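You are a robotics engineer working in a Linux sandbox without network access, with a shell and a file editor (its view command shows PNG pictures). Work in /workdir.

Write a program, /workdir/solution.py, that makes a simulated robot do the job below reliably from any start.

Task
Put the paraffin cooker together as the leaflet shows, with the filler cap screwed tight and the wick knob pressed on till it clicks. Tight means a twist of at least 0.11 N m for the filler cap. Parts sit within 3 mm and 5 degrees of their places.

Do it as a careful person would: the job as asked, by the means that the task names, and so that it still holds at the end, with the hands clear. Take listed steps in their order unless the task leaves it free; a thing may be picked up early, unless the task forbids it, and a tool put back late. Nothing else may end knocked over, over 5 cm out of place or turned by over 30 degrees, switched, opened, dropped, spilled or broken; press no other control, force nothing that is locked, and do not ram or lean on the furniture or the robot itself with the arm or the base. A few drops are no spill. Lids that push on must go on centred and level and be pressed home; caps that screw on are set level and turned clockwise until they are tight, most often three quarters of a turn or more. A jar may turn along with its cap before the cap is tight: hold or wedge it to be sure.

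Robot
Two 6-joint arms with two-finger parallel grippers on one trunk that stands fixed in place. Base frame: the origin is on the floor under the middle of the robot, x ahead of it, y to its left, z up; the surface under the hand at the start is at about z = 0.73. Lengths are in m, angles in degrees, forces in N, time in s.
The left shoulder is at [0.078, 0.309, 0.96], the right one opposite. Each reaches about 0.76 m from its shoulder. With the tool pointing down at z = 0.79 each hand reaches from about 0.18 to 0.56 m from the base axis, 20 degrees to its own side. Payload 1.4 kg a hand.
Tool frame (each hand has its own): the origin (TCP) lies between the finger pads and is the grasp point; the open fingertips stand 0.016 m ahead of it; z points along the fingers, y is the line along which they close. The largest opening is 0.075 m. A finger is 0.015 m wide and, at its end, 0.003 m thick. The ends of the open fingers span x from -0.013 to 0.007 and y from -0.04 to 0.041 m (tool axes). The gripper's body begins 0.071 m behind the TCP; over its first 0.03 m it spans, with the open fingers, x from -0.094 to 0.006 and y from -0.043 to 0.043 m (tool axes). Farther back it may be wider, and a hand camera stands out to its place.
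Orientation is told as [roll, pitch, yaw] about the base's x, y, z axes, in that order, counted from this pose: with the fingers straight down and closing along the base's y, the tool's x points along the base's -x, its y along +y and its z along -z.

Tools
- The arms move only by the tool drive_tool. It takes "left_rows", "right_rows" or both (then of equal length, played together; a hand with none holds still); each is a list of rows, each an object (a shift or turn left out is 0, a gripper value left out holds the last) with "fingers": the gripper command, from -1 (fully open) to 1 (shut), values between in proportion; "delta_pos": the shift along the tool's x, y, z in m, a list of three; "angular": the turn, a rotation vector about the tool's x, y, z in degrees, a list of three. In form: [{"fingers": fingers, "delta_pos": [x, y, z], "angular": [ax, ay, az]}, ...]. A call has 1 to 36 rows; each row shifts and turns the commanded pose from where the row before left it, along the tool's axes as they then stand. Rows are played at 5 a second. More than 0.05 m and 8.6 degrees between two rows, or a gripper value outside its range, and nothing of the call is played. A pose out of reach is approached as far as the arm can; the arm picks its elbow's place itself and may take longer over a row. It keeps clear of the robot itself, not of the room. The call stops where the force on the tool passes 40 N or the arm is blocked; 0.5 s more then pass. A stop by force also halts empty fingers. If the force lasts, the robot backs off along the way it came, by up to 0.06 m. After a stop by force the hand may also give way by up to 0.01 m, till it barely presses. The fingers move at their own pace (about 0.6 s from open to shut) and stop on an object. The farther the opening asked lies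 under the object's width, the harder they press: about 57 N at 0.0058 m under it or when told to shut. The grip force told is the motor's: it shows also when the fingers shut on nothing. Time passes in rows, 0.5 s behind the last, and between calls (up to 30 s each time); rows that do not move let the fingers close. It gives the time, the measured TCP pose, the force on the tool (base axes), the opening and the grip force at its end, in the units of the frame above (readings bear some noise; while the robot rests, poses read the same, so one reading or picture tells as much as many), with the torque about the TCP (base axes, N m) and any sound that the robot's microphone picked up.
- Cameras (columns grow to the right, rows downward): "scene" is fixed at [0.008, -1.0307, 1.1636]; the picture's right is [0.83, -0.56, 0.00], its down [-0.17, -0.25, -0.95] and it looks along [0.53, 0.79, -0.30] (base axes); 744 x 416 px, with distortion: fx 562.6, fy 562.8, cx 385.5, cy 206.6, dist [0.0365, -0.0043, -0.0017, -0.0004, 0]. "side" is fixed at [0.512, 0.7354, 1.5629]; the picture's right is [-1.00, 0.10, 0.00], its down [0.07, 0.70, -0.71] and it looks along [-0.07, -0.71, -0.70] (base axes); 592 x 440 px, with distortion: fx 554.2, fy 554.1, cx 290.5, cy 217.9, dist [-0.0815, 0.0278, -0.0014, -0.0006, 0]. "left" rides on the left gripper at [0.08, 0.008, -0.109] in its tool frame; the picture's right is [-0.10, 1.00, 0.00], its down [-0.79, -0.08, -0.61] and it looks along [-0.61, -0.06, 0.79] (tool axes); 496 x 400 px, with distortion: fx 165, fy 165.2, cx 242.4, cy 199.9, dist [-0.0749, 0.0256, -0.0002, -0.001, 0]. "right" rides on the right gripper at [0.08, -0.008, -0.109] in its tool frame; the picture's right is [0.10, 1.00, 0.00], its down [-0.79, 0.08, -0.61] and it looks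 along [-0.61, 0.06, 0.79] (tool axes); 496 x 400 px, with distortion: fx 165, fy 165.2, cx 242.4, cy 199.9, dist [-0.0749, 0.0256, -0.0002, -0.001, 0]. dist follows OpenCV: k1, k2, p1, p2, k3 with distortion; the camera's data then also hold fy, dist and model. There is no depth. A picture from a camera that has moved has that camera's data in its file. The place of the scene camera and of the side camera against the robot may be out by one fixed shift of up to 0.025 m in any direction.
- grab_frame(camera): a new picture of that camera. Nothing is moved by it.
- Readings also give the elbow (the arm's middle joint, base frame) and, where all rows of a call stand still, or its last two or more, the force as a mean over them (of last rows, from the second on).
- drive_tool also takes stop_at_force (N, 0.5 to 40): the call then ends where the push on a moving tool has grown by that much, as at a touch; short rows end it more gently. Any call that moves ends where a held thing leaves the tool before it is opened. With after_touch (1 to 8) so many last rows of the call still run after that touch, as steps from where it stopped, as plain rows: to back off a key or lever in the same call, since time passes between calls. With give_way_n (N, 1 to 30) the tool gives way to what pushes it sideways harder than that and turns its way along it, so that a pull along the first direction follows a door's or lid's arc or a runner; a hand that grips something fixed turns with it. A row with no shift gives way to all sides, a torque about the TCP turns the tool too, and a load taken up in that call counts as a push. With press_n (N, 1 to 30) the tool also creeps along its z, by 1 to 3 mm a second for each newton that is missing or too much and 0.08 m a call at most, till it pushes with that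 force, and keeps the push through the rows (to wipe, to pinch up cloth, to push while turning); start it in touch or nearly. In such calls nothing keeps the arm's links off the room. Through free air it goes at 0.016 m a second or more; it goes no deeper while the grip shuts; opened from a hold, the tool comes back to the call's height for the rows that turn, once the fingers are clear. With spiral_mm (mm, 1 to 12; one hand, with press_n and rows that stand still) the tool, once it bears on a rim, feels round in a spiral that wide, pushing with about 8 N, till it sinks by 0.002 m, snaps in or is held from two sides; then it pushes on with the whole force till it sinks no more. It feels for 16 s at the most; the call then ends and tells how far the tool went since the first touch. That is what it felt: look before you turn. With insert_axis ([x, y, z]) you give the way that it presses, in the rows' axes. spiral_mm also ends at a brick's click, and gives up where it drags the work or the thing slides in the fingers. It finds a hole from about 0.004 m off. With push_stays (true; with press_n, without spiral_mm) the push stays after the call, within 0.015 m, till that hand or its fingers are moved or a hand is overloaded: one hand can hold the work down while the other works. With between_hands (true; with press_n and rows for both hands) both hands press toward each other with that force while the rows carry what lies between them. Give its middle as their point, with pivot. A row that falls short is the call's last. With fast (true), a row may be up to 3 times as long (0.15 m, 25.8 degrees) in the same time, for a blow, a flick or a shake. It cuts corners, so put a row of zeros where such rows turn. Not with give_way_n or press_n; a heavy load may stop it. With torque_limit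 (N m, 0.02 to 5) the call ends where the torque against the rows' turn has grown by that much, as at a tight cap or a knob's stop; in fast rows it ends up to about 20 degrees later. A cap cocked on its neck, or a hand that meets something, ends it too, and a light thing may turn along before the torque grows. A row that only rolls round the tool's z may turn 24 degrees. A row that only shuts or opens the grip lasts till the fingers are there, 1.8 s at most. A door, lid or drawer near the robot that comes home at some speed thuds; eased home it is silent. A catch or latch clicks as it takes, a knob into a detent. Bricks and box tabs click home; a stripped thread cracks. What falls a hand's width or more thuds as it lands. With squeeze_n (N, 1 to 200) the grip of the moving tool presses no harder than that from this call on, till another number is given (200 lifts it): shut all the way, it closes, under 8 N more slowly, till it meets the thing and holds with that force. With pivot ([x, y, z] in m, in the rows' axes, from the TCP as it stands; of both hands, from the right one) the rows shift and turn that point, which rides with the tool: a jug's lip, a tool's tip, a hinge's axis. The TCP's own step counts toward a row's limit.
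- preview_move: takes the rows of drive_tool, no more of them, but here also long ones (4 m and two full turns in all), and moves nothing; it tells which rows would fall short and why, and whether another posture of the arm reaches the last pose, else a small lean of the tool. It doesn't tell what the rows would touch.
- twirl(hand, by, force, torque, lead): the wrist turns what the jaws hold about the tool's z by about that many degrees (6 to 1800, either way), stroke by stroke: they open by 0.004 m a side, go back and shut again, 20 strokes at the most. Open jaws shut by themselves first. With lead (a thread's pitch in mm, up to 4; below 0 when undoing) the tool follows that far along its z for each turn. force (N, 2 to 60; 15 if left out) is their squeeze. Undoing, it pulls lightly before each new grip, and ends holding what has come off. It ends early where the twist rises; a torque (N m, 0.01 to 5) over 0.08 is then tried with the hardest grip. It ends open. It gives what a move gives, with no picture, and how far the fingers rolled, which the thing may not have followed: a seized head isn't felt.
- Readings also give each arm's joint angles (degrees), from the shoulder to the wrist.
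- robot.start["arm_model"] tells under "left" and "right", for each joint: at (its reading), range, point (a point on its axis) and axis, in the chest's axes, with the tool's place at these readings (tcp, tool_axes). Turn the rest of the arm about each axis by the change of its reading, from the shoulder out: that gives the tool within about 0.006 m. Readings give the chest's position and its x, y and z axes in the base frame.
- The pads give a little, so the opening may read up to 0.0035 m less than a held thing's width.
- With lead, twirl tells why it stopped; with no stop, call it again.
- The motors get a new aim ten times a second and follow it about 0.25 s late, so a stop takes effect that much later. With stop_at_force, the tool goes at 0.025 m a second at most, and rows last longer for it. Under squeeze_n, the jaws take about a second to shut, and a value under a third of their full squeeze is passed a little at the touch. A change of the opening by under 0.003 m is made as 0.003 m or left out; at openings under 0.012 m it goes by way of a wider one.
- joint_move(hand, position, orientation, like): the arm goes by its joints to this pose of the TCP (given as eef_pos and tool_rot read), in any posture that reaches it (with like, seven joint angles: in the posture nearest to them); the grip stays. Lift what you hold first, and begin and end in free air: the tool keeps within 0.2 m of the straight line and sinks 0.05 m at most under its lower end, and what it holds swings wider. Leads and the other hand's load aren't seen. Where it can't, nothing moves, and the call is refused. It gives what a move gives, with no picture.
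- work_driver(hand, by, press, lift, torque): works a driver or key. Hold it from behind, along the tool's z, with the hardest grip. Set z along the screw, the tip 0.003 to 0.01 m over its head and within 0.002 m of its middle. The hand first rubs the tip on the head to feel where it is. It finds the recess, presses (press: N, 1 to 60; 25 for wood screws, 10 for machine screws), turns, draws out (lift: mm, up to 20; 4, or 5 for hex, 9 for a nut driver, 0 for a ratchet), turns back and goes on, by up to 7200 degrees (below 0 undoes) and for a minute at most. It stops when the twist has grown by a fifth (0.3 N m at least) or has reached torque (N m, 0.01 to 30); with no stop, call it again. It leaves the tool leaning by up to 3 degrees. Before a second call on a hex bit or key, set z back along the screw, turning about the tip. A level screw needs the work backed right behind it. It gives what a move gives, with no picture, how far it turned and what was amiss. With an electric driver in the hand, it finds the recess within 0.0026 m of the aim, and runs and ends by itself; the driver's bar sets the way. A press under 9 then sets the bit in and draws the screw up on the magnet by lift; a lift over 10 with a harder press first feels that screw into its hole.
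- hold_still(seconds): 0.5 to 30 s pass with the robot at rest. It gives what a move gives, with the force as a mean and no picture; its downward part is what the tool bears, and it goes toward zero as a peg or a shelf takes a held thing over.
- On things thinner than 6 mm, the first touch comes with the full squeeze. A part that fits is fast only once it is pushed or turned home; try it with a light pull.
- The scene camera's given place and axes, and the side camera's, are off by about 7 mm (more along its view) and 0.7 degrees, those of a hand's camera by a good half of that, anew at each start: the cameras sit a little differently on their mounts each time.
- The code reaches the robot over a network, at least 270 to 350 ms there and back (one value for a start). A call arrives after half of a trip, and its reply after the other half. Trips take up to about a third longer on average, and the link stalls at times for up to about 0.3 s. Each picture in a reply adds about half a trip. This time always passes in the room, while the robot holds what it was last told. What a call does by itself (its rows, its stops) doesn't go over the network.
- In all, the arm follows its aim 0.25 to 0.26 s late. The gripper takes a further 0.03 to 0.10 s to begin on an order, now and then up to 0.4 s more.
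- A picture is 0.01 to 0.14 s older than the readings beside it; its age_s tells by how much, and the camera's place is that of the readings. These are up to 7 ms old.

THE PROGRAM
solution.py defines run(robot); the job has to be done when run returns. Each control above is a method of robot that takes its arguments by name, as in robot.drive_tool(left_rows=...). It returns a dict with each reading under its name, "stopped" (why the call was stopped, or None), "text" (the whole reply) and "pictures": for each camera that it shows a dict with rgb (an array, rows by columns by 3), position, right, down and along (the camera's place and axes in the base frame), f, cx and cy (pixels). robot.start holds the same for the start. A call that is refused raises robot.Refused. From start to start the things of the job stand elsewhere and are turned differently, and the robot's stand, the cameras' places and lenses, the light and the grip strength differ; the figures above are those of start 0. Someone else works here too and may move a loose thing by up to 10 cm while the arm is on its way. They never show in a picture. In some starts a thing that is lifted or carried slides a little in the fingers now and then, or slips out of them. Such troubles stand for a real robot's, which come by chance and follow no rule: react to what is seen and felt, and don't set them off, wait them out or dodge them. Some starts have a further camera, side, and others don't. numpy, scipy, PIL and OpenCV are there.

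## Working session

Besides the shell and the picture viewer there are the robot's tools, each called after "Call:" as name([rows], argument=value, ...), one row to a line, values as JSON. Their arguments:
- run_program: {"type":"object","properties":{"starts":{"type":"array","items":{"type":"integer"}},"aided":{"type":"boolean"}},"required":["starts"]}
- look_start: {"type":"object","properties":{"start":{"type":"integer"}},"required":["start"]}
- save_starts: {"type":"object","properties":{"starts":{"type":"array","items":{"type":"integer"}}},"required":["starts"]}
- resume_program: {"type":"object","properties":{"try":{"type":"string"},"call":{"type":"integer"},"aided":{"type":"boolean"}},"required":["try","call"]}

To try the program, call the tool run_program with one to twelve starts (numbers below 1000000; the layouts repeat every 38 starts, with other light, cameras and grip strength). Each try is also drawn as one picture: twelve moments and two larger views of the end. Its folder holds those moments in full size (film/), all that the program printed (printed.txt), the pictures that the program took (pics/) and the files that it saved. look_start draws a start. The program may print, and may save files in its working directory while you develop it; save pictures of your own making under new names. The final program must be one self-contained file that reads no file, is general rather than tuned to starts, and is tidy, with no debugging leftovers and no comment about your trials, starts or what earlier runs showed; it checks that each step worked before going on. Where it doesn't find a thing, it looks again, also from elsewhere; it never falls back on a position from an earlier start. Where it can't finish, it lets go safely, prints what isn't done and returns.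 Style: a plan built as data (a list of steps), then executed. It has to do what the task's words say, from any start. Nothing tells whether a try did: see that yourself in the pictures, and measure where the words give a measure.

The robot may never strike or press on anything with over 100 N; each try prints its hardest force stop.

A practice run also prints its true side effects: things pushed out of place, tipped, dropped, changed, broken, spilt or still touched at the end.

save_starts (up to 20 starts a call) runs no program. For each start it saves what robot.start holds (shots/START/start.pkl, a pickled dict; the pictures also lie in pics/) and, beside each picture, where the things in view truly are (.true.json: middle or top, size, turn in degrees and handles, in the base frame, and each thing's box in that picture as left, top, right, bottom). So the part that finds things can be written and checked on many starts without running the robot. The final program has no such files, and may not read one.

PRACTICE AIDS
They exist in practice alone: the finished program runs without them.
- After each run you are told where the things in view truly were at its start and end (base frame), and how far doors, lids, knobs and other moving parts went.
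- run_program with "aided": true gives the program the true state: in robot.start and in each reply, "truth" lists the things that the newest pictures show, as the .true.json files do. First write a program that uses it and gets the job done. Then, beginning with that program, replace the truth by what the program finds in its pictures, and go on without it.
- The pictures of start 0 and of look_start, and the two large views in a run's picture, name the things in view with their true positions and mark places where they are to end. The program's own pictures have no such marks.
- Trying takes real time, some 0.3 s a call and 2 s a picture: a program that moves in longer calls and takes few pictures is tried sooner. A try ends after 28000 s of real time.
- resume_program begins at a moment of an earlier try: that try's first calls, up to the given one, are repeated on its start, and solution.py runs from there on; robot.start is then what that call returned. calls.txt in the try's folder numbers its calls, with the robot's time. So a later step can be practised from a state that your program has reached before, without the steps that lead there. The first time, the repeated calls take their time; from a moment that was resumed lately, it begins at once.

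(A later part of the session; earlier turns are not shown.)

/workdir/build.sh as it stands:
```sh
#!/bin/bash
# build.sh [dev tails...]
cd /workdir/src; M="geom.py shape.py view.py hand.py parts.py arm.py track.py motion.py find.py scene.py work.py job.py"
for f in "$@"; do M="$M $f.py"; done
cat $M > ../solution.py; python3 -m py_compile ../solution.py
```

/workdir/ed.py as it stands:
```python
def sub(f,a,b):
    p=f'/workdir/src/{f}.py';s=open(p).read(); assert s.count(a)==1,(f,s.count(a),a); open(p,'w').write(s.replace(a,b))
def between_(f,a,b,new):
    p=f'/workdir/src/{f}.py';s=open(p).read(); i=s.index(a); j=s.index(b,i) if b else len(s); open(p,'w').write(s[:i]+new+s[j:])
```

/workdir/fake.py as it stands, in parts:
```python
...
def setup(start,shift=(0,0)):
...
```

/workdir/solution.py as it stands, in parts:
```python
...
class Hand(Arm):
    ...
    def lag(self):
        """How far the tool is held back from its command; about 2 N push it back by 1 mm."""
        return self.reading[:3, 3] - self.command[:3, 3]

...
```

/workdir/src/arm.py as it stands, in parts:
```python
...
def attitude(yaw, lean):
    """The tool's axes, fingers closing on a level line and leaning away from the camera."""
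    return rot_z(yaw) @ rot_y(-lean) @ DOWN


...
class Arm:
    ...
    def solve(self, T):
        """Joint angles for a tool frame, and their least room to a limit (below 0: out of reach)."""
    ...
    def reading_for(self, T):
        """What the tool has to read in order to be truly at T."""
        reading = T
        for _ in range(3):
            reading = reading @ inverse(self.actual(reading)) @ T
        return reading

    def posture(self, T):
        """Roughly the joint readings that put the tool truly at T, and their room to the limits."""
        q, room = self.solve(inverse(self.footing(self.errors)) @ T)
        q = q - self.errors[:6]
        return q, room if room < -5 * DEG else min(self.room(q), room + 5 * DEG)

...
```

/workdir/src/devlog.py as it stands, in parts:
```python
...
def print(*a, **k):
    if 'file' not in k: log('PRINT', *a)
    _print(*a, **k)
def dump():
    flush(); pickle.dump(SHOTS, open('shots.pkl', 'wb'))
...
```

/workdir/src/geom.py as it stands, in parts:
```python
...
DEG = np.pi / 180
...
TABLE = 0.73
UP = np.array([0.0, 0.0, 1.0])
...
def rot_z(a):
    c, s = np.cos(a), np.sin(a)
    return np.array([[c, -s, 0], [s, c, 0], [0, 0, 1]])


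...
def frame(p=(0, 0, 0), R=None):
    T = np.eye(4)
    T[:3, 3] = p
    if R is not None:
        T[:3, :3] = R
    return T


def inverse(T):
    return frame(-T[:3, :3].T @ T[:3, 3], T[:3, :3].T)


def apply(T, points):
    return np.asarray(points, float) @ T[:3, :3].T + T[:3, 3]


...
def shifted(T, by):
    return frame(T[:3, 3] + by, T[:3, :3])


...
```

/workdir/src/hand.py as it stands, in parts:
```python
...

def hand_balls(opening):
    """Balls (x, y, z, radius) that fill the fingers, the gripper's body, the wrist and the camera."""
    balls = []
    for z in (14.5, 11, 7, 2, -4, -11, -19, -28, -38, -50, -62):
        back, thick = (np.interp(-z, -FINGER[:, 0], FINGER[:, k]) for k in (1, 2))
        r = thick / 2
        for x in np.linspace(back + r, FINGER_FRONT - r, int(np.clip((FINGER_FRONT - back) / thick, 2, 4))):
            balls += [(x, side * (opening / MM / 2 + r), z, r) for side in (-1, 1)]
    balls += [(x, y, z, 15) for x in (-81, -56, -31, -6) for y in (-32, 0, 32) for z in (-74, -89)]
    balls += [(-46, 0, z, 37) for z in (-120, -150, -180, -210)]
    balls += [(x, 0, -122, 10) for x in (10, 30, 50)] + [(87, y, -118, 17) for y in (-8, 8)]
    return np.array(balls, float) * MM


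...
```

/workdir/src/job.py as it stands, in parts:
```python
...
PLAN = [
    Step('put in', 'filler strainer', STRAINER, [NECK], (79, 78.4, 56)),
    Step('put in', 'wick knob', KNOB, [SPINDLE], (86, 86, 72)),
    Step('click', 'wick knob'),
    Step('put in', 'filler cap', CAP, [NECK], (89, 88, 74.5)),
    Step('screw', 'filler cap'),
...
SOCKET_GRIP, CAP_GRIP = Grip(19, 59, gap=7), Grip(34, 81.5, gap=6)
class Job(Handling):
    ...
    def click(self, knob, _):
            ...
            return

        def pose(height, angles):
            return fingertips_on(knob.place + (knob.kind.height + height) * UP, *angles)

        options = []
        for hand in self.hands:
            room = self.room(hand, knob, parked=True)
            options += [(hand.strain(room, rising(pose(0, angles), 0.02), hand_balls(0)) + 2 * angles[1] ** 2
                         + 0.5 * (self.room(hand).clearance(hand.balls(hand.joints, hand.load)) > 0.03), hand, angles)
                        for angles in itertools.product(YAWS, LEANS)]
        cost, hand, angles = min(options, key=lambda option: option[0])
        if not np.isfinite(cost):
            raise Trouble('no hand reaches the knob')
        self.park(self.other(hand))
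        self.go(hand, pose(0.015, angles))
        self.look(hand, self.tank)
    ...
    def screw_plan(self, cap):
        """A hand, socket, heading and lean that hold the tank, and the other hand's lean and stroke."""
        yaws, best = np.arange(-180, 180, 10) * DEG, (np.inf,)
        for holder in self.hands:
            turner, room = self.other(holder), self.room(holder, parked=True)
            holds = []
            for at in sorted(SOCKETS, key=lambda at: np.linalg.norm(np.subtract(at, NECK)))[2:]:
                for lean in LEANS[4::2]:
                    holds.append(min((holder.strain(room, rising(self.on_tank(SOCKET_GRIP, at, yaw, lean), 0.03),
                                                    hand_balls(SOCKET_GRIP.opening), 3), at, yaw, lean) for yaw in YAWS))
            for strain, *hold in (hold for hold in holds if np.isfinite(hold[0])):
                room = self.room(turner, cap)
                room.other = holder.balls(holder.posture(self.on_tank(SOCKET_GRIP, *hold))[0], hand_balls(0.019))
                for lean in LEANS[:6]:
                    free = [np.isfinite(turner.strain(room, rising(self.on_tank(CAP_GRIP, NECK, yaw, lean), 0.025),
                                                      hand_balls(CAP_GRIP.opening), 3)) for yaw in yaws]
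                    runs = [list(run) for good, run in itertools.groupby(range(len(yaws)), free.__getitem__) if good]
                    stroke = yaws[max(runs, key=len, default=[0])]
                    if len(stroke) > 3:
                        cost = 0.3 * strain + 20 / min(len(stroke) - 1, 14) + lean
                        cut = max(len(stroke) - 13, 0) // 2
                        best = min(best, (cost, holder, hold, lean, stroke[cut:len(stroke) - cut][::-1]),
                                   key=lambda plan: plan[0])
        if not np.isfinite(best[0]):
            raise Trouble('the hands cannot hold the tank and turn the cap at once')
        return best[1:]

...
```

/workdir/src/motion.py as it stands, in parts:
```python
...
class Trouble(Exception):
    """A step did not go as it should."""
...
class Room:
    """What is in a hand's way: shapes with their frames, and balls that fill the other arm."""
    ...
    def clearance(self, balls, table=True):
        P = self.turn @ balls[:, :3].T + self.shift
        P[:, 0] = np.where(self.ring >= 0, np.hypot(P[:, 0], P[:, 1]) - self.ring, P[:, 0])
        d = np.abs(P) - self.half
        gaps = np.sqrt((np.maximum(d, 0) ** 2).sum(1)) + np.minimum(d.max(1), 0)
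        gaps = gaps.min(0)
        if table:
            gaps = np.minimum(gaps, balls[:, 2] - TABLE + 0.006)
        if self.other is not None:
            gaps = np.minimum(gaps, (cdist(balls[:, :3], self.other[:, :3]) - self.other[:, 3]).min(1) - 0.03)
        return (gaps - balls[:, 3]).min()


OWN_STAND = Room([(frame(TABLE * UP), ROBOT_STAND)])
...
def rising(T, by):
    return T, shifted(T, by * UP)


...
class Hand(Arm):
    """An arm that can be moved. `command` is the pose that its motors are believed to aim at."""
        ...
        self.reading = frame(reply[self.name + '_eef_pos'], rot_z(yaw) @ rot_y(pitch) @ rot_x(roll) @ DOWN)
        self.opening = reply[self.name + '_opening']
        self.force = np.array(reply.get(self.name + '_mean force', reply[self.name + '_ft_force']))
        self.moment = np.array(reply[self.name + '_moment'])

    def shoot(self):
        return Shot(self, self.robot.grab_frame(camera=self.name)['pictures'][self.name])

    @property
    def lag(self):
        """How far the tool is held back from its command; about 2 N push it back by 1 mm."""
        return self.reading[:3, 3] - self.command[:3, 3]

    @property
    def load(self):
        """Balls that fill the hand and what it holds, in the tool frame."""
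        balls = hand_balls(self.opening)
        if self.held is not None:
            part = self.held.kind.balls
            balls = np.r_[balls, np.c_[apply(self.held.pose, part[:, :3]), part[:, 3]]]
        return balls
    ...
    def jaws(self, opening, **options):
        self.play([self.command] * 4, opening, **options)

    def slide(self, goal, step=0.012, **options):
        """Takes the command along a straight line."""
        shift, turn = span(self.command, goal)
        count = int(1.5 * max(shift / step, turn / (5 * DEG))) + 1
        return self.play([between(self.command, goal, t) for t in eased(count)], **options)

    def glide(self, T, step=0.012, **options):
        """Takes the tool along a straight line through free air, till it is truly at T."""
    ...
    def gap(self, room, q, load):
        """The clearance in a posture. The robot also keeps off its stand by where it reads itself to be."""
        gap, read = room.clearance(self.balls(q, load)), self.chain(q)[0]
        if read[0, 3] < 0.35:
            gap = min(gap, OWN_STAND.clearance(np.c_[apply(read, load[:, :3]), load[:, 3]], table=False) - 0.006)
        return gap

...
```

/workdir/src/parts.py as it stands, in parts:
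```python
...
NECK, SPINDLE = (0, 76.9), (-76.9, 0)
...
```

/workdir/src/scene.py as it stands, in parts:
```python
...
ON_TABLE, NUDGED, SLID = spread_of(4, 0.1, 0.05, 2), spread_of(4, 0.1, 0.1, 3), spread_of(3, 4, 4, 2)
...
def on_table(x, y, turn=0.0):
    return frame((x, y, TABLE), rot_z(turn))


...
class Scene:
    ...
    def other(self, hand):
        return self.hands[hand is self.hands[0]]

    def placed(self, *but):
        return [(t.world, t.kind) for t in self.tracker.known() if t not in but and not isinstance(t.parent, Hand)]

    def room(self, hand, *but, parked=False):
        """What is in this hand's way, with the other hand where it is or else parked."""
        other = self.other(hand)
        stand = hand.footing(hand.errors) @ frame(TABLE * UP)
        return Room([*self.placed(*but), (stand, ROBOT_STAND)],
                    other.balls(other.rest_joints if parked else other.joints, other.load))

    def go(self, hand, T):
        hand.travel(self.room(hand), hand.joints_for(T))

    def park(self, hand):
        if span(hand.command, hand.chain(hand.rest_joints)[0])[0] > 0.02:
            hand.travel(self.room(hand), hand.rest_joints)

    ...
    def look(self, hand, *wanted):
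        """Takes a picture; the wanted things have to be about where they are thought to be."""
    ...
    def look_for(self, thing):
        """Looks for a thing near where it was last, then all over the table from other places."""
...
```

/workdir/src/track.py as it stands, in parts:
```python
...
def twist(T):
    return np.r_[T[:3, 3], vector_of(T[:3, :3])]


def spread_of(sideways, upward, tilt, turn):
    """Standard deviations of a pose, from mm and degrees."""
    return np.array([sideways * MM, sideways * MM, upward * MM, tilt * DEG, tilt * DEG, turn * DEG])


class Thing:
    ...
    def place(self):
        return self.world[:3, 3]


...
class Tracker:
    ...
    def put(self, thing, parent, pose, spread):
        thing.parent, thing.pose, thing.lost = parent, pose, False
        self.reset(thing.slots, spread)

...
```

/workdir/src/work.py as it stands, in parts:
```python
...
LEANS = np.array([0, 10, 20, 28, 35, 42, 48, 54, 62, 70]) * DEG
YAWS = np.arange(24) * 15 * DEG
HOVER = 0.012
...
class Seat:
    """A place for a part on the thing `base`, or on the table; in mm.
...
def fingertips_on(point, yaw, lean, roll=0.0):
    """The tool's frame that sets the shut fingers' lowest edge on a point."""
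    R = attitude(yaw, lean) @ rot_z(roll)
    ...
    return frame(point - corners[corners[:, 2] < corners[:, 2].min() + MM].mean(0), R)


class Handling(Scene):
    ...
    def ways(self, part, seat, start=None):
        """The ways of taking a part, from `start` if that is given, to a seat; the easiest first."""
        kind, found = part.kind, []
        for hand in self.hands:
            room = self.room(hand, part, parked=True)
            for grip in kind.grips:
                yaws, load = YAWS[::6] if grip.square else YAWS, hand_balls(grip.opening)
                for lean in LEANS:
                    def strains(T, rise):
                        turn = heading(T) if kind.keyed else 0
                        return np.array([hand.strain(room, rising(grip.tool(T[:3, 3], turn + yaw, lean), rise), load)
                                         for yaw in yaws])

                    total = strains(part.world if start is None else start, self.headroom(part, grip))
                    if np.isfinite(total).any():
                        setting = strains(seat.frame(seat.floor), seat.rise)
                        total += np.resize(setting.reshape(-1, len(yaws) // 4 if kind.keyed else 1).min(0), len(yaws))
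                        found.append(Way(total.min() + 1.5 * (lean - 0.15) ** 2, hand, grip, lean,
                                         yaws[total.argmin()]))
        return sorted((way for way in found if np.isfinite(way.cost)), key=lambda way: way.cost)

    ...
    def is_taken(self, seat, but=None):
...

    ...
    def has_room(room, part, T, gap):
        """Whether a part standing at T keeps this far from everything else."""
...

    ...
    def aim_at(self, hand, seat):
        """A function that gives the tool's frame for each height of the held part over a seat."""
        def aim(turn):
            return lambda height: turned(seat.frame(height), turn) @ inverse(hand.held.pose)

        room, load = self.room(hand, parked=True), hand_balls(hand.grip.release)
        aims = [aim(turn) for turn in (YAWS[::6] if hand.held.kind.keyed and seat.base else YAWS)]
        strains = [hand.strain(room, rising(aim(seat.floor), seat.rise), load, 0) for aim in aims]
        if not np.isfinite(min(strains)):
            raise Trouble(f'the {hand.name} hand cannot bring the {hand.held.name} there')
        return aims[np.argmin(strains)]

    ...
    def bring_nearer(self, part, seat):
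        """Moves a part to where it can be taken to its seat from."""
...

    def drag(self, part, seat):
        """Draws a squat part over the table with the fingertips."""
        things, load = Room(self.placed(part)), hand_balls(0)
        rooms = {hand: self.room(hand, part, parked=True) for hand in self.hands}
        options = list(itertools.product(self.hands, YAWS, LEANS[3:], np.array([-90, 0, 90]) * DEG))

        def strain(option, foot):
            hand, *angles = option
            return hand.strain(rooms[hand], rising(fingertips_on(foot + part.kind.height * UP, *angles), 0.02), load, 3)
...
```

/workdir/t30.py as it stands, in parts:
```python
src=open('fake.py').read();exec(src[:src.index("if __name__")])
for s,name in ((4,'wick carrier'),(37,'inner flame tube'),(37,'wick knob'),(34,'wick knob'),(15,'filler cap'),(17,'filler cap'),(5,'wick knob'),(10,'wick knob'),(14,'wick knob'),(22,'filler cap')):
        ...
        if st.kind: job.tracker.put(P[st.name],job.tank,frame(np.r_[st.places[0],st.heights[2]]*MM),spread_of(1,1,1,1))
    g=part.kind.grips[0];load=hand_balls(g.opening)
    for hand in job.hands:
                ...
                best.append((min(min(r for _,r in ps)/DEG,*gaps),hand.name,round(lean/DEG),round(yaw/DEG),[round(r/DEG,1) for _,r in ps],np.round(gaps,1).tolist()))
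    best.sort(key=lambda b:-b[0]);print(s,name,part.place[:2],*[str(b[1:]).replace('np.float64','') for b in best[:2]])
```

View /workdir/v/a.png

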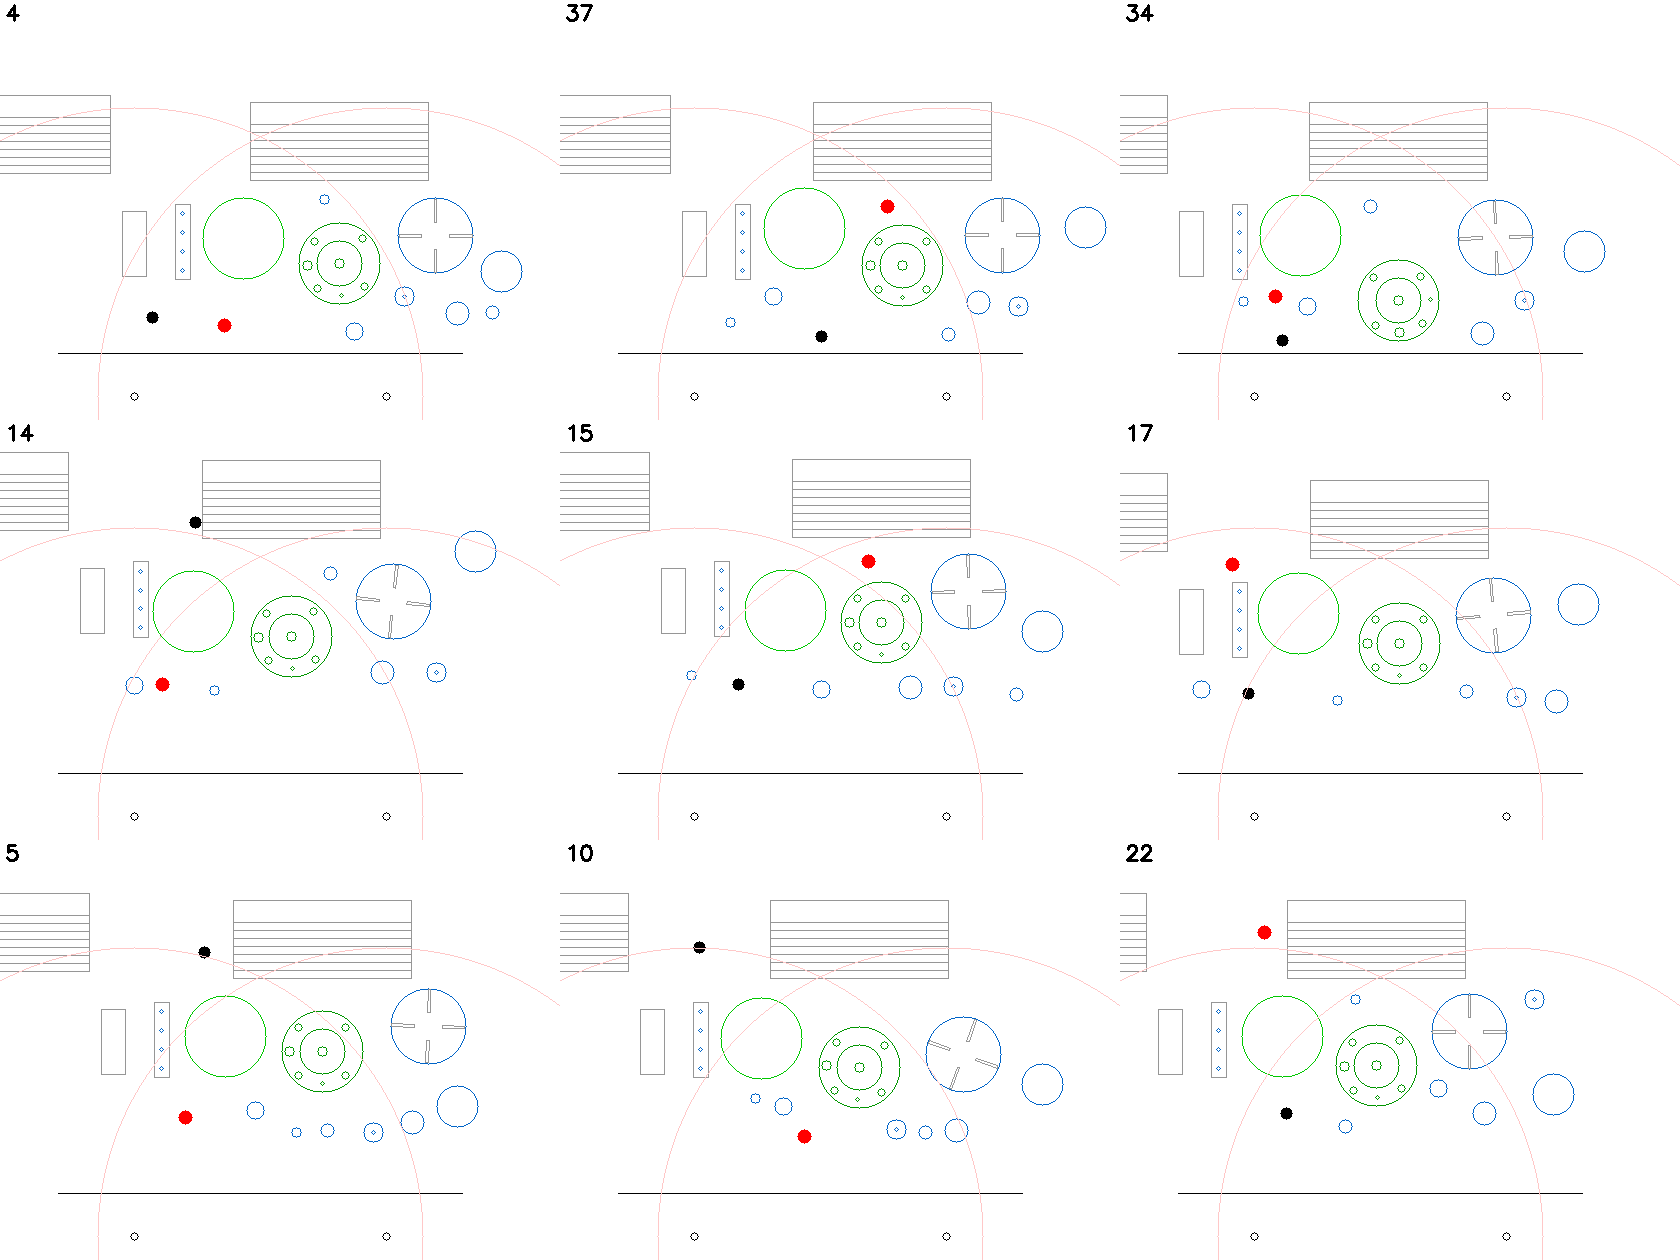

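```bash
cd /workdir && cat > src/x3.py <<'EOF'

import pickle
def run(robot):
    hands = [Hand(robot, 'left'), Hand(robot, 'right')]
    rng = np.random.default_rng(1); out = []
    for k in range(400):
        hand = hands[k % 2]
        if k in (200, 201): hand.jaws(0.0)
        while True:
            yaw, lean, roll = rng.uniform(-180, 180) * DEG, rng.uniform(-30, 60) * DEG, rng.choice([0, 0, 0, 90, -90]) * DEG
            y, z = rng.uniform(-0.1, 0.4) * hand.side, rng.choice([0.745, 0.745, 0.765, 0.79])
            R = attitude(yaw, lean) @ rot_z(roll)
            load = hand_balls(0.075)
            xs = np.arange(0.33, 0.14, -0.004)
            gaps = [OWN_STAND.clearance(np.c_[apply(frame((x, y, z), R), load[:, :3]), load[:, 3]], table=False) for x in xs]
            i = next((i for i, g in enumerate(gaps) if g < 0.025), None)
            if i is None or i == 0 or xs[i] > 0.28: continue
            xs = xs[i] - np.arange(30) * 0.002
            poses = [frame((x, y, z), R) for x in xs]
            ok = [hand.solve(T)[1] > 0 for T in poses]
            if all(ok): break
        q0, q1 = hand.joints, hand.solve(poses[0])[0]
        lead = [hand.chain(q0 + t * (q1 - q0))[0] for t in (0.33, 0.66)] + [shifted(poses[0], (0.02, 0, 0.02))]
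        chain = [hand.command, *lead, *poses]
        rows = [{'delta_pos': s[:3].tolist(), 'angular': (s[3:] / DEG).tolist()} for s in (twist(inverse(a) @ b) for a, b in zip(chain, chain[1:]))]
        try:
            text = robot.preview_move(**{hand.name + '_rows': rows})['text']
        except robot.Refused as e:
            text = 'REFUSED ' + str(e)
        out.append((hand.name, R, y, z, xs, hand.opening, text))
    pickle.dump(out, open('prev.pkl', 'wb'))
EOF
./build.sh x3 && echo built
```

```text
built
```

Call:
run_program(starts=[37], aided=true)

```text
start 37: the program ran to its end; ended at 146 s after 402 calls; force stops 0; side effects: none; picture: runs/012_start37/film.png
truly, at the start (base frame, m): cooker tank middle [0.372, -0.195, 0.773], turned -90.0 degrees; wick carrier middle [0.297, 0.111, 0.749], turned 25.0 degrees; inner flame tube middle [0.207, -0.305, 0.772], turned -6.0 degrees; outer flame tube middle [0.283, -0.377, 0.772], turned 172.0 degrees; burner jacket middle [0.461, -0.631, 0.777], turned -174.0 degrees; flame spreader middle [0.274, -0.472, 0.744], turned -45.0 degrees; filler strainer middle [0.236, 0.215, 0.746], turned -63.0 degrees; cooker leg middle [0.36, 0.185, 0.798], turned -90.0 degrees; cooker leg middle [0.405, 0.185, 0.798], turned -90.0 degrees; cooker leg middle [0.45, 0.185, 0.798], turned -90.0 degrees; cooker leg middle [0.495, 0.185, 0.798], turned -90.0 degrees; cooker top middle [0.46, 0.037, 0.744], turned -92.0 degrees; pot stand middle [0.444, -0.433, 0.745], turned -90.0 degrees; filler cap middle [0.513, -0.16, 0.741], turned -2.0 degrees; wick knob middle [0.202, -0.002, 0.739], turned -105.0 degrees; blue mailer right inner wall middle [0.307, 0.385, 0.731], turned to 0.0 degrees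 (shut 90.0, open 0.0)
truly, at the end (base frame, m): cooker tank middle [0.372, -0.195, 0.773], turned -90.0 degrees; wick carrier middle [0.297, 0.111, 0.749], turned 25.0 degrees; inner flame tube middle [0.207, -0.305, 0.772], turned -6.0 degrees; outer flame tube middle [0.283, -0.377, 0.772], turned 172.0 degrees; burner jacket middle [0.461, -0.631, 0.777], turned -174.0 degrees; flame spreader middle [0.274, -0.472, 0.744], turned -45.0 degrees; filler strainer middle [0.236, 0.215, 0.746], turned -63.0 degrees; cooker leg middle [0.36, 0.185, 0.798], turned -90.0 degrees; cooker leg middle [0.405, 0.185, 0.798], turned -90.0 degrees; cooker leg middle [0.45, 0.185, 0.798], turned -90.0 degrees; cooker leg middle [0.495, 0.185, 0.798], turned -90.0 degrees; cooker top middle [0.46, 0.037, 0.744], turned -92.0 degrees; pot stand middle [0.444, -0.433, 0.745], turned -90.0 degrees; filler cap middle [0.513, -0.16, 0.741], turned -2.0 degrees; wick knob middle [0.202, -0.002, 0.739], turned -105.0 degrees; blue mailer right inner wall middle [0.307, 0.385, 0.731], turned to 0.0 degrees (shut 90.0, open 0.0)
truly, parts that move: blue mailer right inner wall turns from 90 (shut) to 0 (open) degrees: 0 at the start, 0 to 0 on the way, 0 at the end
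```

```bash
cd /workdir && export OMP_NUM_THREADS=1 && cat > t31.py <<'EOF'
import pickle,re,collections
from scipy.optimize import least_squares
exec(''.join(open(f'/workdir/src/{f}.py').read() for f in 'geom shape view hand parts arm track motion'.split()))
np.set_printoptions(precision=1,suppress=True,linewidth=200)
A=pickle.load(open('runs/012_start37/prev.pkl','rb'));rows=[];c=collections.Counter()
for name,R,y,z,xs,op,text in A:
    m=re.search(r"fall short: row ([\d, ]+)\(row (\d+): ([^;]+); short by ([\d.]+)",text)
    if not m: c['none']+=1;continue
    i=int(m.group(2))-4
    if 'body' not in m.group(3) or i<1: c[m.group(3)[-12:]+str(i<1)]+=1;continue
    x=xs[i]+.001;load=hand_balls(op);B=np.c_[apply(frame((x,y,z),R),load[:,:3]),load[:,3]]
    g=[OWN_STAND.clearance(b[None],False) for b in B];k=int(np.argmin(g))
    rows.append((op>.05,k,g[k]*1000,B[k,2],name=='left',*(R.T@[-1,0,0]),x,y,z))
print(c);R=np.array(rows);pickle.dump(R,open('v/body2.pkl','wb'));load=hand_balls(.075)*1000
for op in (1,0):
    for k in np.unique(R[:,1]).astype(int):
        s=R[(R[:,0]==op)&(R[:,1]==k)]
        if len(s): print(op,k,load[k],len(s),'gap',np.percentile(s[:,2],[0,25,50,75,100]))
EOF
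python3 t31.py
```

```text
Counter({'none': 98})
1 0 [-10.6 -39.1  14.5   1.6] 1 gap [-0.4 -0.4 -0.4 -0.4 -0.4]
1 1 [-10.6  39.1  14.5   1.6] 2 gap [-8.3 -8.1 -7.8 -7.5 -7.2]
1 6 [  5.4 -39.1  14.5   1.6] 10 gap [-20.   -9.7  -7.   -1.6  -0.6]
1 7 [ 5.4 39.1 14.5  1.6] 20 gap [-24.5 -14.8  -9.1  -4.8  -1. ]
1 30 [  4.2 -40.3   2.    2.8] 2 gap [-17.1 -16.8 -16.5 -16.2 -16. ]
1 68 [-64.3 -48.6 -50.   11.1] 1 gap [-5.9 -5.9 -5.9 -5.9 -5.9]
1 69 [-64.3  48.6 -50.   11.1] 2 gap [-2.7 -2.1 -1.4 -0.8 -0.2]
1 74 [-79.5 -50.  -62.   12.5] 24 gap [-12.8   0.    1.2   3.8   4.7]
1 75 [-79.5  50.  -62.   12.5] 27 gap [-11.7  -1.6   1.1   2.3   4.2]
1 78 [ -5.5 -50.  -62.   12.5] 20 gap [-2.2 -0.5  0.5  1.   4.1]
1 79 [ -5.5  50.  -62.   12.5] 13 gap [-2.6 -0.   0.7  1.7  4. ]
1 111 [  87.   -8. -118.   17.] 26 gap [-22.9 -17.8 -12.9  -7.8  -1.6]
1 112 [  87.    8. -118.   17.] 18 gap [-21.  -14.6 -10.1  -4.4  -2. ]
0 1 [-10.6  39.1  14.5   1.6] 1 gap [-8. -8. -8. -8. -8.]
0 6 [  5.4 -39.1  14.5   1.6] 4 gap [-15.6 -10.7  -7.9  -6.4  -5.2]
0 7 [ 5.4 39.1 14.5  1.6] 4 gap [-21.4 -14.8 -10.7  -8.8  -8.5]
0 68 [-64.3 -48.6 -50.   11.1] 1 gap [-7.6 -7.6 -7.6 -7.6 -7.6]
0 80 [-81. -32. -74.  15.] 24 gap [-16.7  -6.7  -5.1  -4.   -2.2]
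0 81 [-81. -32. -89.  15.] 6 gap [-10.8  -9.5  -6.3  -5.5  -5. ]
0 84 [-81.  32. -74.  15.] 24 gap [-16.7  -7.3  -4.6  -3.5   0.4]
0 85 [-81.  32. -89.  15.] 7 gap [-11.9  -8.1  -5.9  -5.7  -4.1]
0 86 [-56. -32. -74.  15.] 1 gap [-14.1 -14.1 -14.1 -14.1 -14.1]
0 98 [ -6. -32. -74.  15.] 12 gap [-14.3  -9.9  -9.1  -7.6  -4.6]
0 99 [ -6. -32. -89.  15.] 8 gap [-12.8 -11.9 -11.5  -8.   -4.6]
0 102 [ -6.  32. -74.  15.] 6 gap [-9.6 -8.3 -7.3 -6.6 -5.9]
0 103 [ -6.  32. -89.  15.] 5 gap [-11.8  -6.5  -6.3  -5.4  -4.7]
0 107 [ -46.    0. -210.   37.] 1 gap [-16. -16. -16. -16. -16.]
0 111 [  87.   -8. -118.   17.] 17 gap [-23.3 -16.6 -13.6  -8.4  -1.1]
0 112 [  87.    8. -118.   17.] 15 gap [-23.1 -20.  -14.4  -7.6  -2.7]
```

```bash
cd /workdir && export OMP_NUM_THREADS=1 && cat > t32.py <<'EOF'
import pickle,numpy as np
from scipy.optimize import least_squares
np.set_printoptions(precision=1,suppress=True,linewidth=200)
R=pickle.load(open('v/body2.pkl','rb'))
s=R[(R[:,1]>=111)];s=s[np.argsort(s[:,3])]
D=s[:,5:8].copy();D[:,1]*=np.where(s[:,4]>0,1,-1)
for r,d in list(zip(s,D))[::2]: print(f'z{r[3]*1000:.0f} gap{r[2]:4.0f} y{r[9]:5.2f}',(d*10).round().astype(int),end=' | ')
print()
for ks in ((74,75),(80,81,84,85),(0,1,6,7,30)):
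    s=R[np.isin(R[:,1],ks)];s=s[np.argsort(s[:,3])];print(ks,' '.join(f'{r[3]*1000:.0f}:{r[2]:.0f}' for r in s))
EOF
python3 t32.py
```

```text
z760 gap -14 y-0.03 [ 3 -9 -3] | z787 gap -14 y 0.01 [  2 -10  -2] | z809 gap -15 y 0.09 [ 3 -9 -3] | z818 gap  -8 y-0.16 [8 3 4] | z826 gap  -3 y 0.33 [ 2 10 -2] | z836 gap  -1 y-0.14 [ 4  9 -1] | z842 gap  -2 y-0.21 [ 3 10 -1] | z847 gap -12 y-0.03 [ 8 -5  4] | z852 gap  -6 y 0.10 [10  2  1] | z856 gap  -3 y 0.15 [6 8 0] | z857 gap -23 y-0.00 [ 4 -9 -2] | z858 gap  -9 y 0.09 [ 9 -3  3] | z859 gap  -3 y 0.36 [ 3  9 -2] | z861 gap -14 y 0.24 [ 9 -4  1] | z861 gap -19 y-0.04 [ 7 -7  2] | z861 gap  -6 y 0.09 [10 -1  1] | z861 gap -11 y 0.03 [9 4 1] | z862 gap -19 y-0.05 [ 7 -7 -1] | z862 gap -15 y 0.13 [ 4 -9  2] | z862 gap -18 y 0.18 [ 6 -8  2] | z863 gap -13 y 0.27 [  2 -10   0] | z863 gap  -7 y-0.27 [5 9 0] | z863 gap -18 y-0.14 [ 8 -6  0] | z863 gap -21 y-0.15 [ 6 -8  0] | z867 gap -14 y 0.29 [9 3 2] | z868 gap -14 y 0.28 [ 9 -3  4] | z875 gap -22 y-0.37 [8 6 3] | z876 gap -22 y 0.18 [ 6 -8  1] | z876 gap -10 y 0.04 [5 9 1] | z878 gap -20 y-0.29 [ 6 -8  2] | z879 gap -18 y-0.13 [6 8 2] | z880 gap -19 y 0.35 [ 5 -8 -1] | z882 gap  -2 y 0.18 [ 5 -8  2] | z883 gap -16 y-0.37 [ 5 -9  0] | z883 gap -16 y-0.08 [ 6 -8  0] | z885 gap -14 y-0.01 [ 7 -7  0] | z889 gap  -9 y-0.00 [ 7 -7  3] | z897 gap  -2 y 0.20 [ 5  8 -1] | 
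(74, 75) 773:-13 780:-9 783:-2 784:-2 796:-5 798:1 800:-1 803:0 804:1 807:1 811:0 815:1 815:0 817:2 817:2 822:4 822:4 822:2 823:4 823:3 823:2 824:5 824:5 824:4 825:3 826:-0 827:-3 831:1 836:1 836:4 837:1 838:0 838:2 840:2 841:2 842:3 843:4 843:-0 844:3 850:1 853:-1 855:-1 858:3 861:3 862:3 865:0 866:-0 868:-2 879:-10 883:-12 884:-8
(80, 81, 84, 85) 783:-12 786:-10 796:-8 797:-6 811:-2 820:-2 822:-6 823:-4 823:-5 824:-6 824:-2 824:-5 825:-6 825:-5 825:-4 825:-6 826:-6 826:-4 826:-4 826:-5 827:-3 828:-3 830:-4 830:-5 830:-14 831:-2 832:-6 833:-8 833:-6 837:-5 841:-3 841:0 842:-5 842:-3 842:-4 843:-6 844:-6 845:-3 845:-11 846:-6 846:-4 850:-4 853:-4 853:-5 853:-5 855:-6 855:-5 858:-2 860:-11 868:-5 869:-9 870:-10 871:-12 874:-16 874:-11 874:-13 875:-14 875:-17 875:-7 879:-17 881:-14
(0, 1, 6, 7, 30) 734:-2 735:-1 745:-16 745:-17 750:-10 750:-10 750:-11 752:-13 754:-7 755:-7 755:-21 756:-7 756:-14 759:-18 759:-19 760:-20 763:-18 765:-5 766:-24 766:-0 767:-7 768:-7 771:-24 772:-11 777:-1 778:-7 779:-5 779:-9 779:-8 779:-9 779:-8 780:-9 780:-5 780:-9 781:-13 783:-9 784:-9 784:-16 791:-8 794:-2 800:-2 806:-3 808:-1 811:-1
```

```bash
cd /workdir && python3 - <<'EOF'
from ed import *
import re
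sub('motion',"table=False) - 0.006)","table=False) - 0.003)")
sub('motion',"gaps = np.minimum(gaps, balls[:, 2] - TABLE + 0.006)","gaps = np.minimum(gaps, balls[:, 2] - TABLE + 0.006 * (balls[:, 3] < 0.005))")
sub('hand','def hand_balls(opening):','def hand_balls(opening, camera_side):')
sub('hand',"[(87, y, -118, 17) for y in (-8, 8)]","[(87, 8 * camera_side, -118, 17)]")
sub('motion','''    @property
    def load(self):
        """Balls that fill the hand and what it holds, in the tool frame."""
        balls = hand_balls(self.opening)
''','''    def bare(self, opening):
        return hand_balls(opening, self.side)

    @property
    def load(self):
        """Balls that fill the hand and what it holds, in the tool frame."""
        balls = self.bare(self.opening)
''')
sub('work',"YAWS, hand_balls(grip.opening)","YAWS, hand.bare(grip.opening)")
sub('work',"hand_balls(hand.grip.release)","hand.bare(hand.grip.release)")
sub('job',"0.02), hand_balls(0))","0.02), hand.bare(0))")
sub('job',"hand_balls(SOCKET_GRIP.opening)","holder.bare(SOCKET_GRIP.opening)")
sub('job',"hand_balls(0.019)","holder.bare(0.019)")
sub('job',"hand_balls(CAP_GRIP.opening)","turner.bare(CAP_GRIP.opening)")
sub('work',"YAWS = np.arange(24)","BACK_LEANS = np.array([-10, -20, -28]) * DEG\nYAWS = np.arange(24)")
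sub('work',"                for lean in LEANS:\n","                for lean in LEANS if seat.base else (*BACK_LEANS, *LEANS):\n")
between_('work','    def drag(self, part, seat):',None,'''    def drag_plan(self, part, seat):
        """A hand, the angles of its fingertips and the place to which it can draw a squat part."""
        things = Room(self.placed(part))
        rooms = {hand: (self.room(hand, part, parked=True), hand.bare(0)) for hand in self.hands}

        def strain(option, foot):
            hand, *angles = option
            poses = rising(fingertips_on(foot + part.kind.height * UP, *angles), 0.015)
            return hand.strain(rooms[hand][0], poses, rooms[hand][1], 4)

        options = itertools.product(self.hands, YAWS, LEANS[1:], np.array([-90, -45, 0, 45, 90]) * DEG)
        options = sorted(((strain(option, part.place), option) for option in options), key=lambda entry: entry[0])
        options = [option for cost, option in options[:150] if np.isfinite(cost)]
        found = []
        for far in (0.04, 0.06, 0.09, 0.13):
            for bearing in YAWS[::2]:
                path = part.place + np.linspace(0, far, 5)[:, None] * rot_z(bearing)[:, 0]
                if all(self.has_room(things, part, frame(foot), 0.008) for foot in path[1:]):
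                    option = next((o for o in options if all(np.isfinite(strain(o, foot)) for foot in path[::-1])), None)
                    ways = option and self.ways(part, seat, frame(path[-1]))
                    if ways:
                        cost = ways[0].cost + max(strain(option, foot) for foot in path) + 20 * far
                        found.append((cost, option, path[-1]))
        if not found:
            raise Trouble(f'the {part.name} is out of reach')
        return min(found, key=lambda entry: entry[0])[1:]

    def drag(self, part, seat):
        """Draws a squat part over the table with the fingertips on its top."""
        (hand, *angles), end = self.drag_plan(part, seat)

        def pose(foot, over):
            return fingertips_on(foot + (part.kind.height + over) * UP, *angles)

        self.park(self.other(hand))
        hand.jaws(0.02)
        self.go(hand, pose(part.place, 0.015))
        self.look(hand, part)
        hand.jaws(0.0)
        hand.glide(pose(part.place, 0.006))
        for depth in (0.004, 0.006, 0.008):
            hand.slide(hand.reading_for(pose(part.place, -depth)), 0.003, stop_at_force=25)
            if hand.lag[2] > 0.004:
                break
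        hand.slide(hand.reading_for(pose(end, -depth)), 0.004)
        self.tracker.put(part, None, on_table(*end[:2]), ON_TABLE)
        hand.glide(shifted(hand.tool, 0.015 * UP), step=0.004)
        self.look_for(part)


''')
EOF
sed -i 's/hand_balls(g.opening)/hand_balls(g.opening,1)/' t30.py
cat > t33.py <<'EOF'
src=open('fake.py').read();exec(src[:src.index("if __name__")])
import sys
def sim(s,shift):
    job,P=setup(s,shift);o=[]
    def take(part,way): o.append(f'stage {way.hand.name[0]}{way.lean/DEG:.0f}/{way.cost:.1f}');job._p=part
    def set_down(hand,seat): job.tracker.put(job._p,None,seat.frame(0),spread_of(1,1,1,1))
    def drag(part,seat):
        (h,*a),end=job.drag_plan(part,seat);o.append(f'drag {h.name[0]}{np.round(np.array(a)/DEG).astype(int).tolist()} by {np.round((end-part.place)[:2]*1000).astype(int).tolist()}');job.tracker.put(part,None,on_table(*end[:2]),spread_of(1,1,1,1))
    job.take,job.set_down,job.drag=take,set_down,drag
    for step in PLAN:
        part=P[step.name]
        if step.action=='screw':
            try: job.screw_plan(part)
            except Trouble: o.append('SCREW FAILS')
        if step.action!='put in': continue
        seats=[Seat(job.tank,at,*step.heights) for at in step.places]
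        seat=max((x for x in seats if not job.is_taken(x,part)),key=lambda x:np.linalg.norm(x.frame(0)[:3,3]-job.hands[0].base))
        if not job.ways(part,seat):
            o.append(step.name.split()[-2][:3]+step.name.split()[-1]);t=time.time()
            try: job.bring_nearer(part,seat);W=job.ways(part,seat);o.append(f'-> {W[0].hand.name[0]}{W[0].lean/DEG:.0f}/{W[0].cost:.1f} {time.time()-t:.0f}s;')
            except Trouble as e: o.append('FAILS;')
        job.tracker.put(part,job.tank,frame(seat.at+seat.floor*UP),spread_of(1,1,1,1))
    if o: print(s,int(shift[0]*1000),*o,flush=True)
d=float(sys.argv[1])
for s in map(int,sys.argv[2:]): sim(s,(d,d))
EOF
export OMP_NUM_THREADS=1; (timeout 560 python3 t33.py 0.015 4 34 37 25 33 36 28 6 8 12 5 10 14 22 15 17 > v/f1.txt & timeout 560 python3 t33.py -0.015 5 10 14 22 15 17 7 31 1 26 24 4 34 37 > v/f2.txt; wait); cat v/f1.txt v/f2.txt
```

```text
4 15 wiccarrier FAILS;
34 15 wicknob drag l[180, 28, -90] by [35, -20] -> r48/4.4 11s; flatube stage r-20/2.0 -> r0/2.7 1s;
37 15 wicknob drag r[180, 28, 90] by [35, -20] -> r0/2.5 24s; flatube stage r-20/3.2 -> r0/2.3 1s;
6 15 wiccarrier stage l-20/2.7 -> r20/5.7 2s;
12 15 filcap stage l-28/4.5 -> r20/2.5 2s;
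14 15 wicknob drag l[0, 54, -45] by [-20, 35] -> l48/7.7 2s;
22 15 filcap drag l[0, 54, -90] by [-90, 0] -> l42/3.5 3s;
15 15 filcap drag r[30, 35, -45] by [20, -35] -> r42/5.1 5s;
5 -15 wicknob drag l[0, 54, -45] by [-60, 0] -> l48/4.3 3s;
10 -15 wicknob FAILS;
14 -15 wicknob FAILS;
22 -15 filcap FAILS;
15 -15 filcap drag r[60, 42, -45] by [0, -130] -> r42/3.4 2s;
17 -15 filcap drag l[330, 48, -45] by [-30, 52] -> l35/3.3 3s;
```

```bash
cd /workdir && export OMP_NUM_THREADS=1 && cat > t34.py <<'EOF'
src=open('fake.py').read();exec(src[:src.index("if __name__")])
for s,name,d in ((10,'wick knob',-.015),(14,'wick knob',-.015),(22,'filler cap',-.015),(14,'wick knob',0),(22,'filler cap',0)):
    job,P=setup(s,(d,d));part=P[name];best=[];hand=job.hands[0];load=hand.bare(0)
    room=job.room(hand,part,parked=True)
    for lean in np.arange(42,76,3)*DEG:
        for yaw in np.arange(-60,61,5)*DEG:
          for roll in np.arange(-90,91,22.5)*DEG:
            Ts=rising(fingertips_on(part.place+part.kind.height*UP,yaw,lean,roll),.015);ps=[hand.posture(T) for T in Ts]
            if ps[0][1]<-2*DEG: continue
            gaps=[hand.gap(room,q,load)*1000 for q,_ in ps]
            B=hand.balls(ps[0][0],load)
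            best.append((min(min(r for _,r in ps)/DEG,*gaps),round(lean/DEG),round(yaw/DEG),round(roll/DEG),[round(r/DEG,1) for _,r in ps],np.round(gaps,1).tolist(),B))
    best.sort(key=lambda b:-b[0]);print(s,d,part.place[:2],'rack',job.rack.place[:2],'top',job.top.place[:2])
    for b in best[:3]:
        B=b[-1];k=np.argmin([room.clearance(x[None]) for x in B]);print('   ',str(b[1:-1]).replace('np.float64',''),k,len(B),(B[k]*1000).round())
EOF
python3 t34.py
```

```text
10 -0.015 [0.75 0.29] rack [0.53 0.28] top [0.53 0.14]
    (63, -10, -90, [(10.9), (11.3)], [12.4, 12.4]) 109 116 [623. 279. 814.  10.]
    (63, -5, -68, [(11.0), (11.3)], [10.7, 10.9]) 111 116 [607. 229. 778.  17.]
    (66, -35, 45, [(10.1), (10.4)], [11.9, 13.9]) 111 116 [668. 423. 759.  17.]
14 -0.015 [0.76 0.15] rack [0.58 0.28] top [0.55 0.16]
    (60, 5, -68, [(7.4), (7.8)], [10.8, 11.3]) 103 116 [656. 169. 783.  15.]
    (60, 0, -68, [(7.2), (7.6)], [11.8, 12.9]) 103 116 [657. 178. 783.  15.]
    (60, 10, -68, [(7.1), (7.5)], [9.6, 9.6]) 46 116 [740. 153. 770.   4.]
22 -0.015 [0.78 0.28] rack [0.53 0.39] top [0.54 0.23]
    (69, 5, -90, [(8.6), (9.3)], [11.2, 13.4]) 111 116 [664. 176. 796.  17.]
    (72, 5, -90, [(8.9), (9.6)], [8.2, 13.6]) 102 116 [688. 272. 753.  15.]
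    (72, 0, -90, [(8.2), (9.0)], [8.2, 17.8]) 84 116 [688. 355. 753.  15.]
14 0 [0.76 0.15] rack [0.58 0.28] top [0.55 0.16]
    (60, 5, -68, [(10.4), (10.7)], [10.8, 11.3]) 103 116 [656. 169. 783.  15.]
    (60, 0, -68, [(10.3), (10.6)], [11.8, 12.9]) 103 116 [657. 178. 783.  15.]
    (60, -5, -68, [(9.8), (10.2)], [10.5, 14.0]) 111 116 [620.  95. 785.  17.]
22 0 [0.78 0.28] rack [0.53 0.39] top [0.54 0.23]
    (69, 5, -90, [(11.3), (11.9)], [11.2, 13.4]) 111 116 [664. 176. 796.  17.]
    (69, 0, -90, [(10.8), (11.4)], [13.2, 18.5]) 84 116 [689. 355. 758.  15.]
    (66, 0, -90, [(10.4), (10.9)], [17.1, 19.7]) 111 116 [659. 187. 803.  17.]
```

```bash
cd /workdir && export OMP_NUM_THREADS=1 && cat > t35.py <<'EOF'
src=open('fake.py').read();exec(src[:src.index("if __name__")])
import sys
for s,name,d in eval(sys.argv[1]):
    job,P=setup(s,(d,d));part=P[name];things=Room(job.placed(part));seat=Seat(job.tank,SPINDLE,86,86,72)
    print(s,d,part.place[:2],'(rows: x falling, columns: y from +0.14 to -0.14)')
    for dx in np.arange(0,-.15,-.02):
        row=''
        for dy in np.arange(.14,-.15,-.02):
            T=frame(part.place+(dx,dy,0))
            if not job.has_room(things,part,T,.008): row+=' #';continue
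            W=job.ways(part,seat,T);row+=' '+(str(min(9,int(W[0].cost))) if W else '.')
        print('  ',row,flush=True)
EOF
(python3 t35.py "((14,'wick knob',-.015),(10,'wick knob',-.015))" > v/f1.txt & python3 t35.py "((22,'filler cap',-.015),)" > v/f2.txt; wait); cat v/f1.txt v/f2.txt
```

```text
14 -0.015 [0.76 0.15] (rows: x falling, columns: y from +0.14 to -0.14)
    . . . . . . . # # # # # # # #
    . . . . . . . # # # # # # # #
    . . . . 8 7 9 # # # # # # # #
    . . . 4 4 4 3 4 4 6 8 . . . .
    # # # 5 3 3 3 4 4 3 3 4 4 . .
    # # # 6 5 # # # # # 3 3 3 4 7
    # # # # # # # # # # # 4 3 3 3
    # # # # # # # # # # # # 4 3 3
10 -0.015 [0.75 0.29] (rows: x falling, columns: y from +0.14 to -0.14)
    . . . . . . . . . . . . . . .
    . . . . . 5 . . . . . . . . .
    . 4 . 3 . 4 6 . 7 . 7 6 6 6 .
    5 3 4 3 3 3 6 5 4 4 4 3 3 3 .
    4 3 3 3 3 4 6 . 5 3 3 3 3 3 4
    3 3 3 3 3 4 . . . 6 3 3 4 # #
    3 4 4 3 3 . # # # # 3 # # # #
    # # # # 4 . # # # # # # # # #
22 -0.015 [0.78 0.28] (rows: x falling, columns: y from +0.14 to -0.14)
    . . . . . . . . . # # # # # #
    . . . . . . . . . # # # # # #
    . . 9 . 8 . 9 . . # # # # # #
    . . 7 . . 7 6 6 8 # # # # # #
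    . 8 6 6 4 4 3 4 . # # # # # #
    4 . 6 3 3 3 3 3 . # # # # # #
    . . . 4 3 3 3 3 5 # # # # # #
    . . . . 3 3 3 # # # # # # 3 3
```

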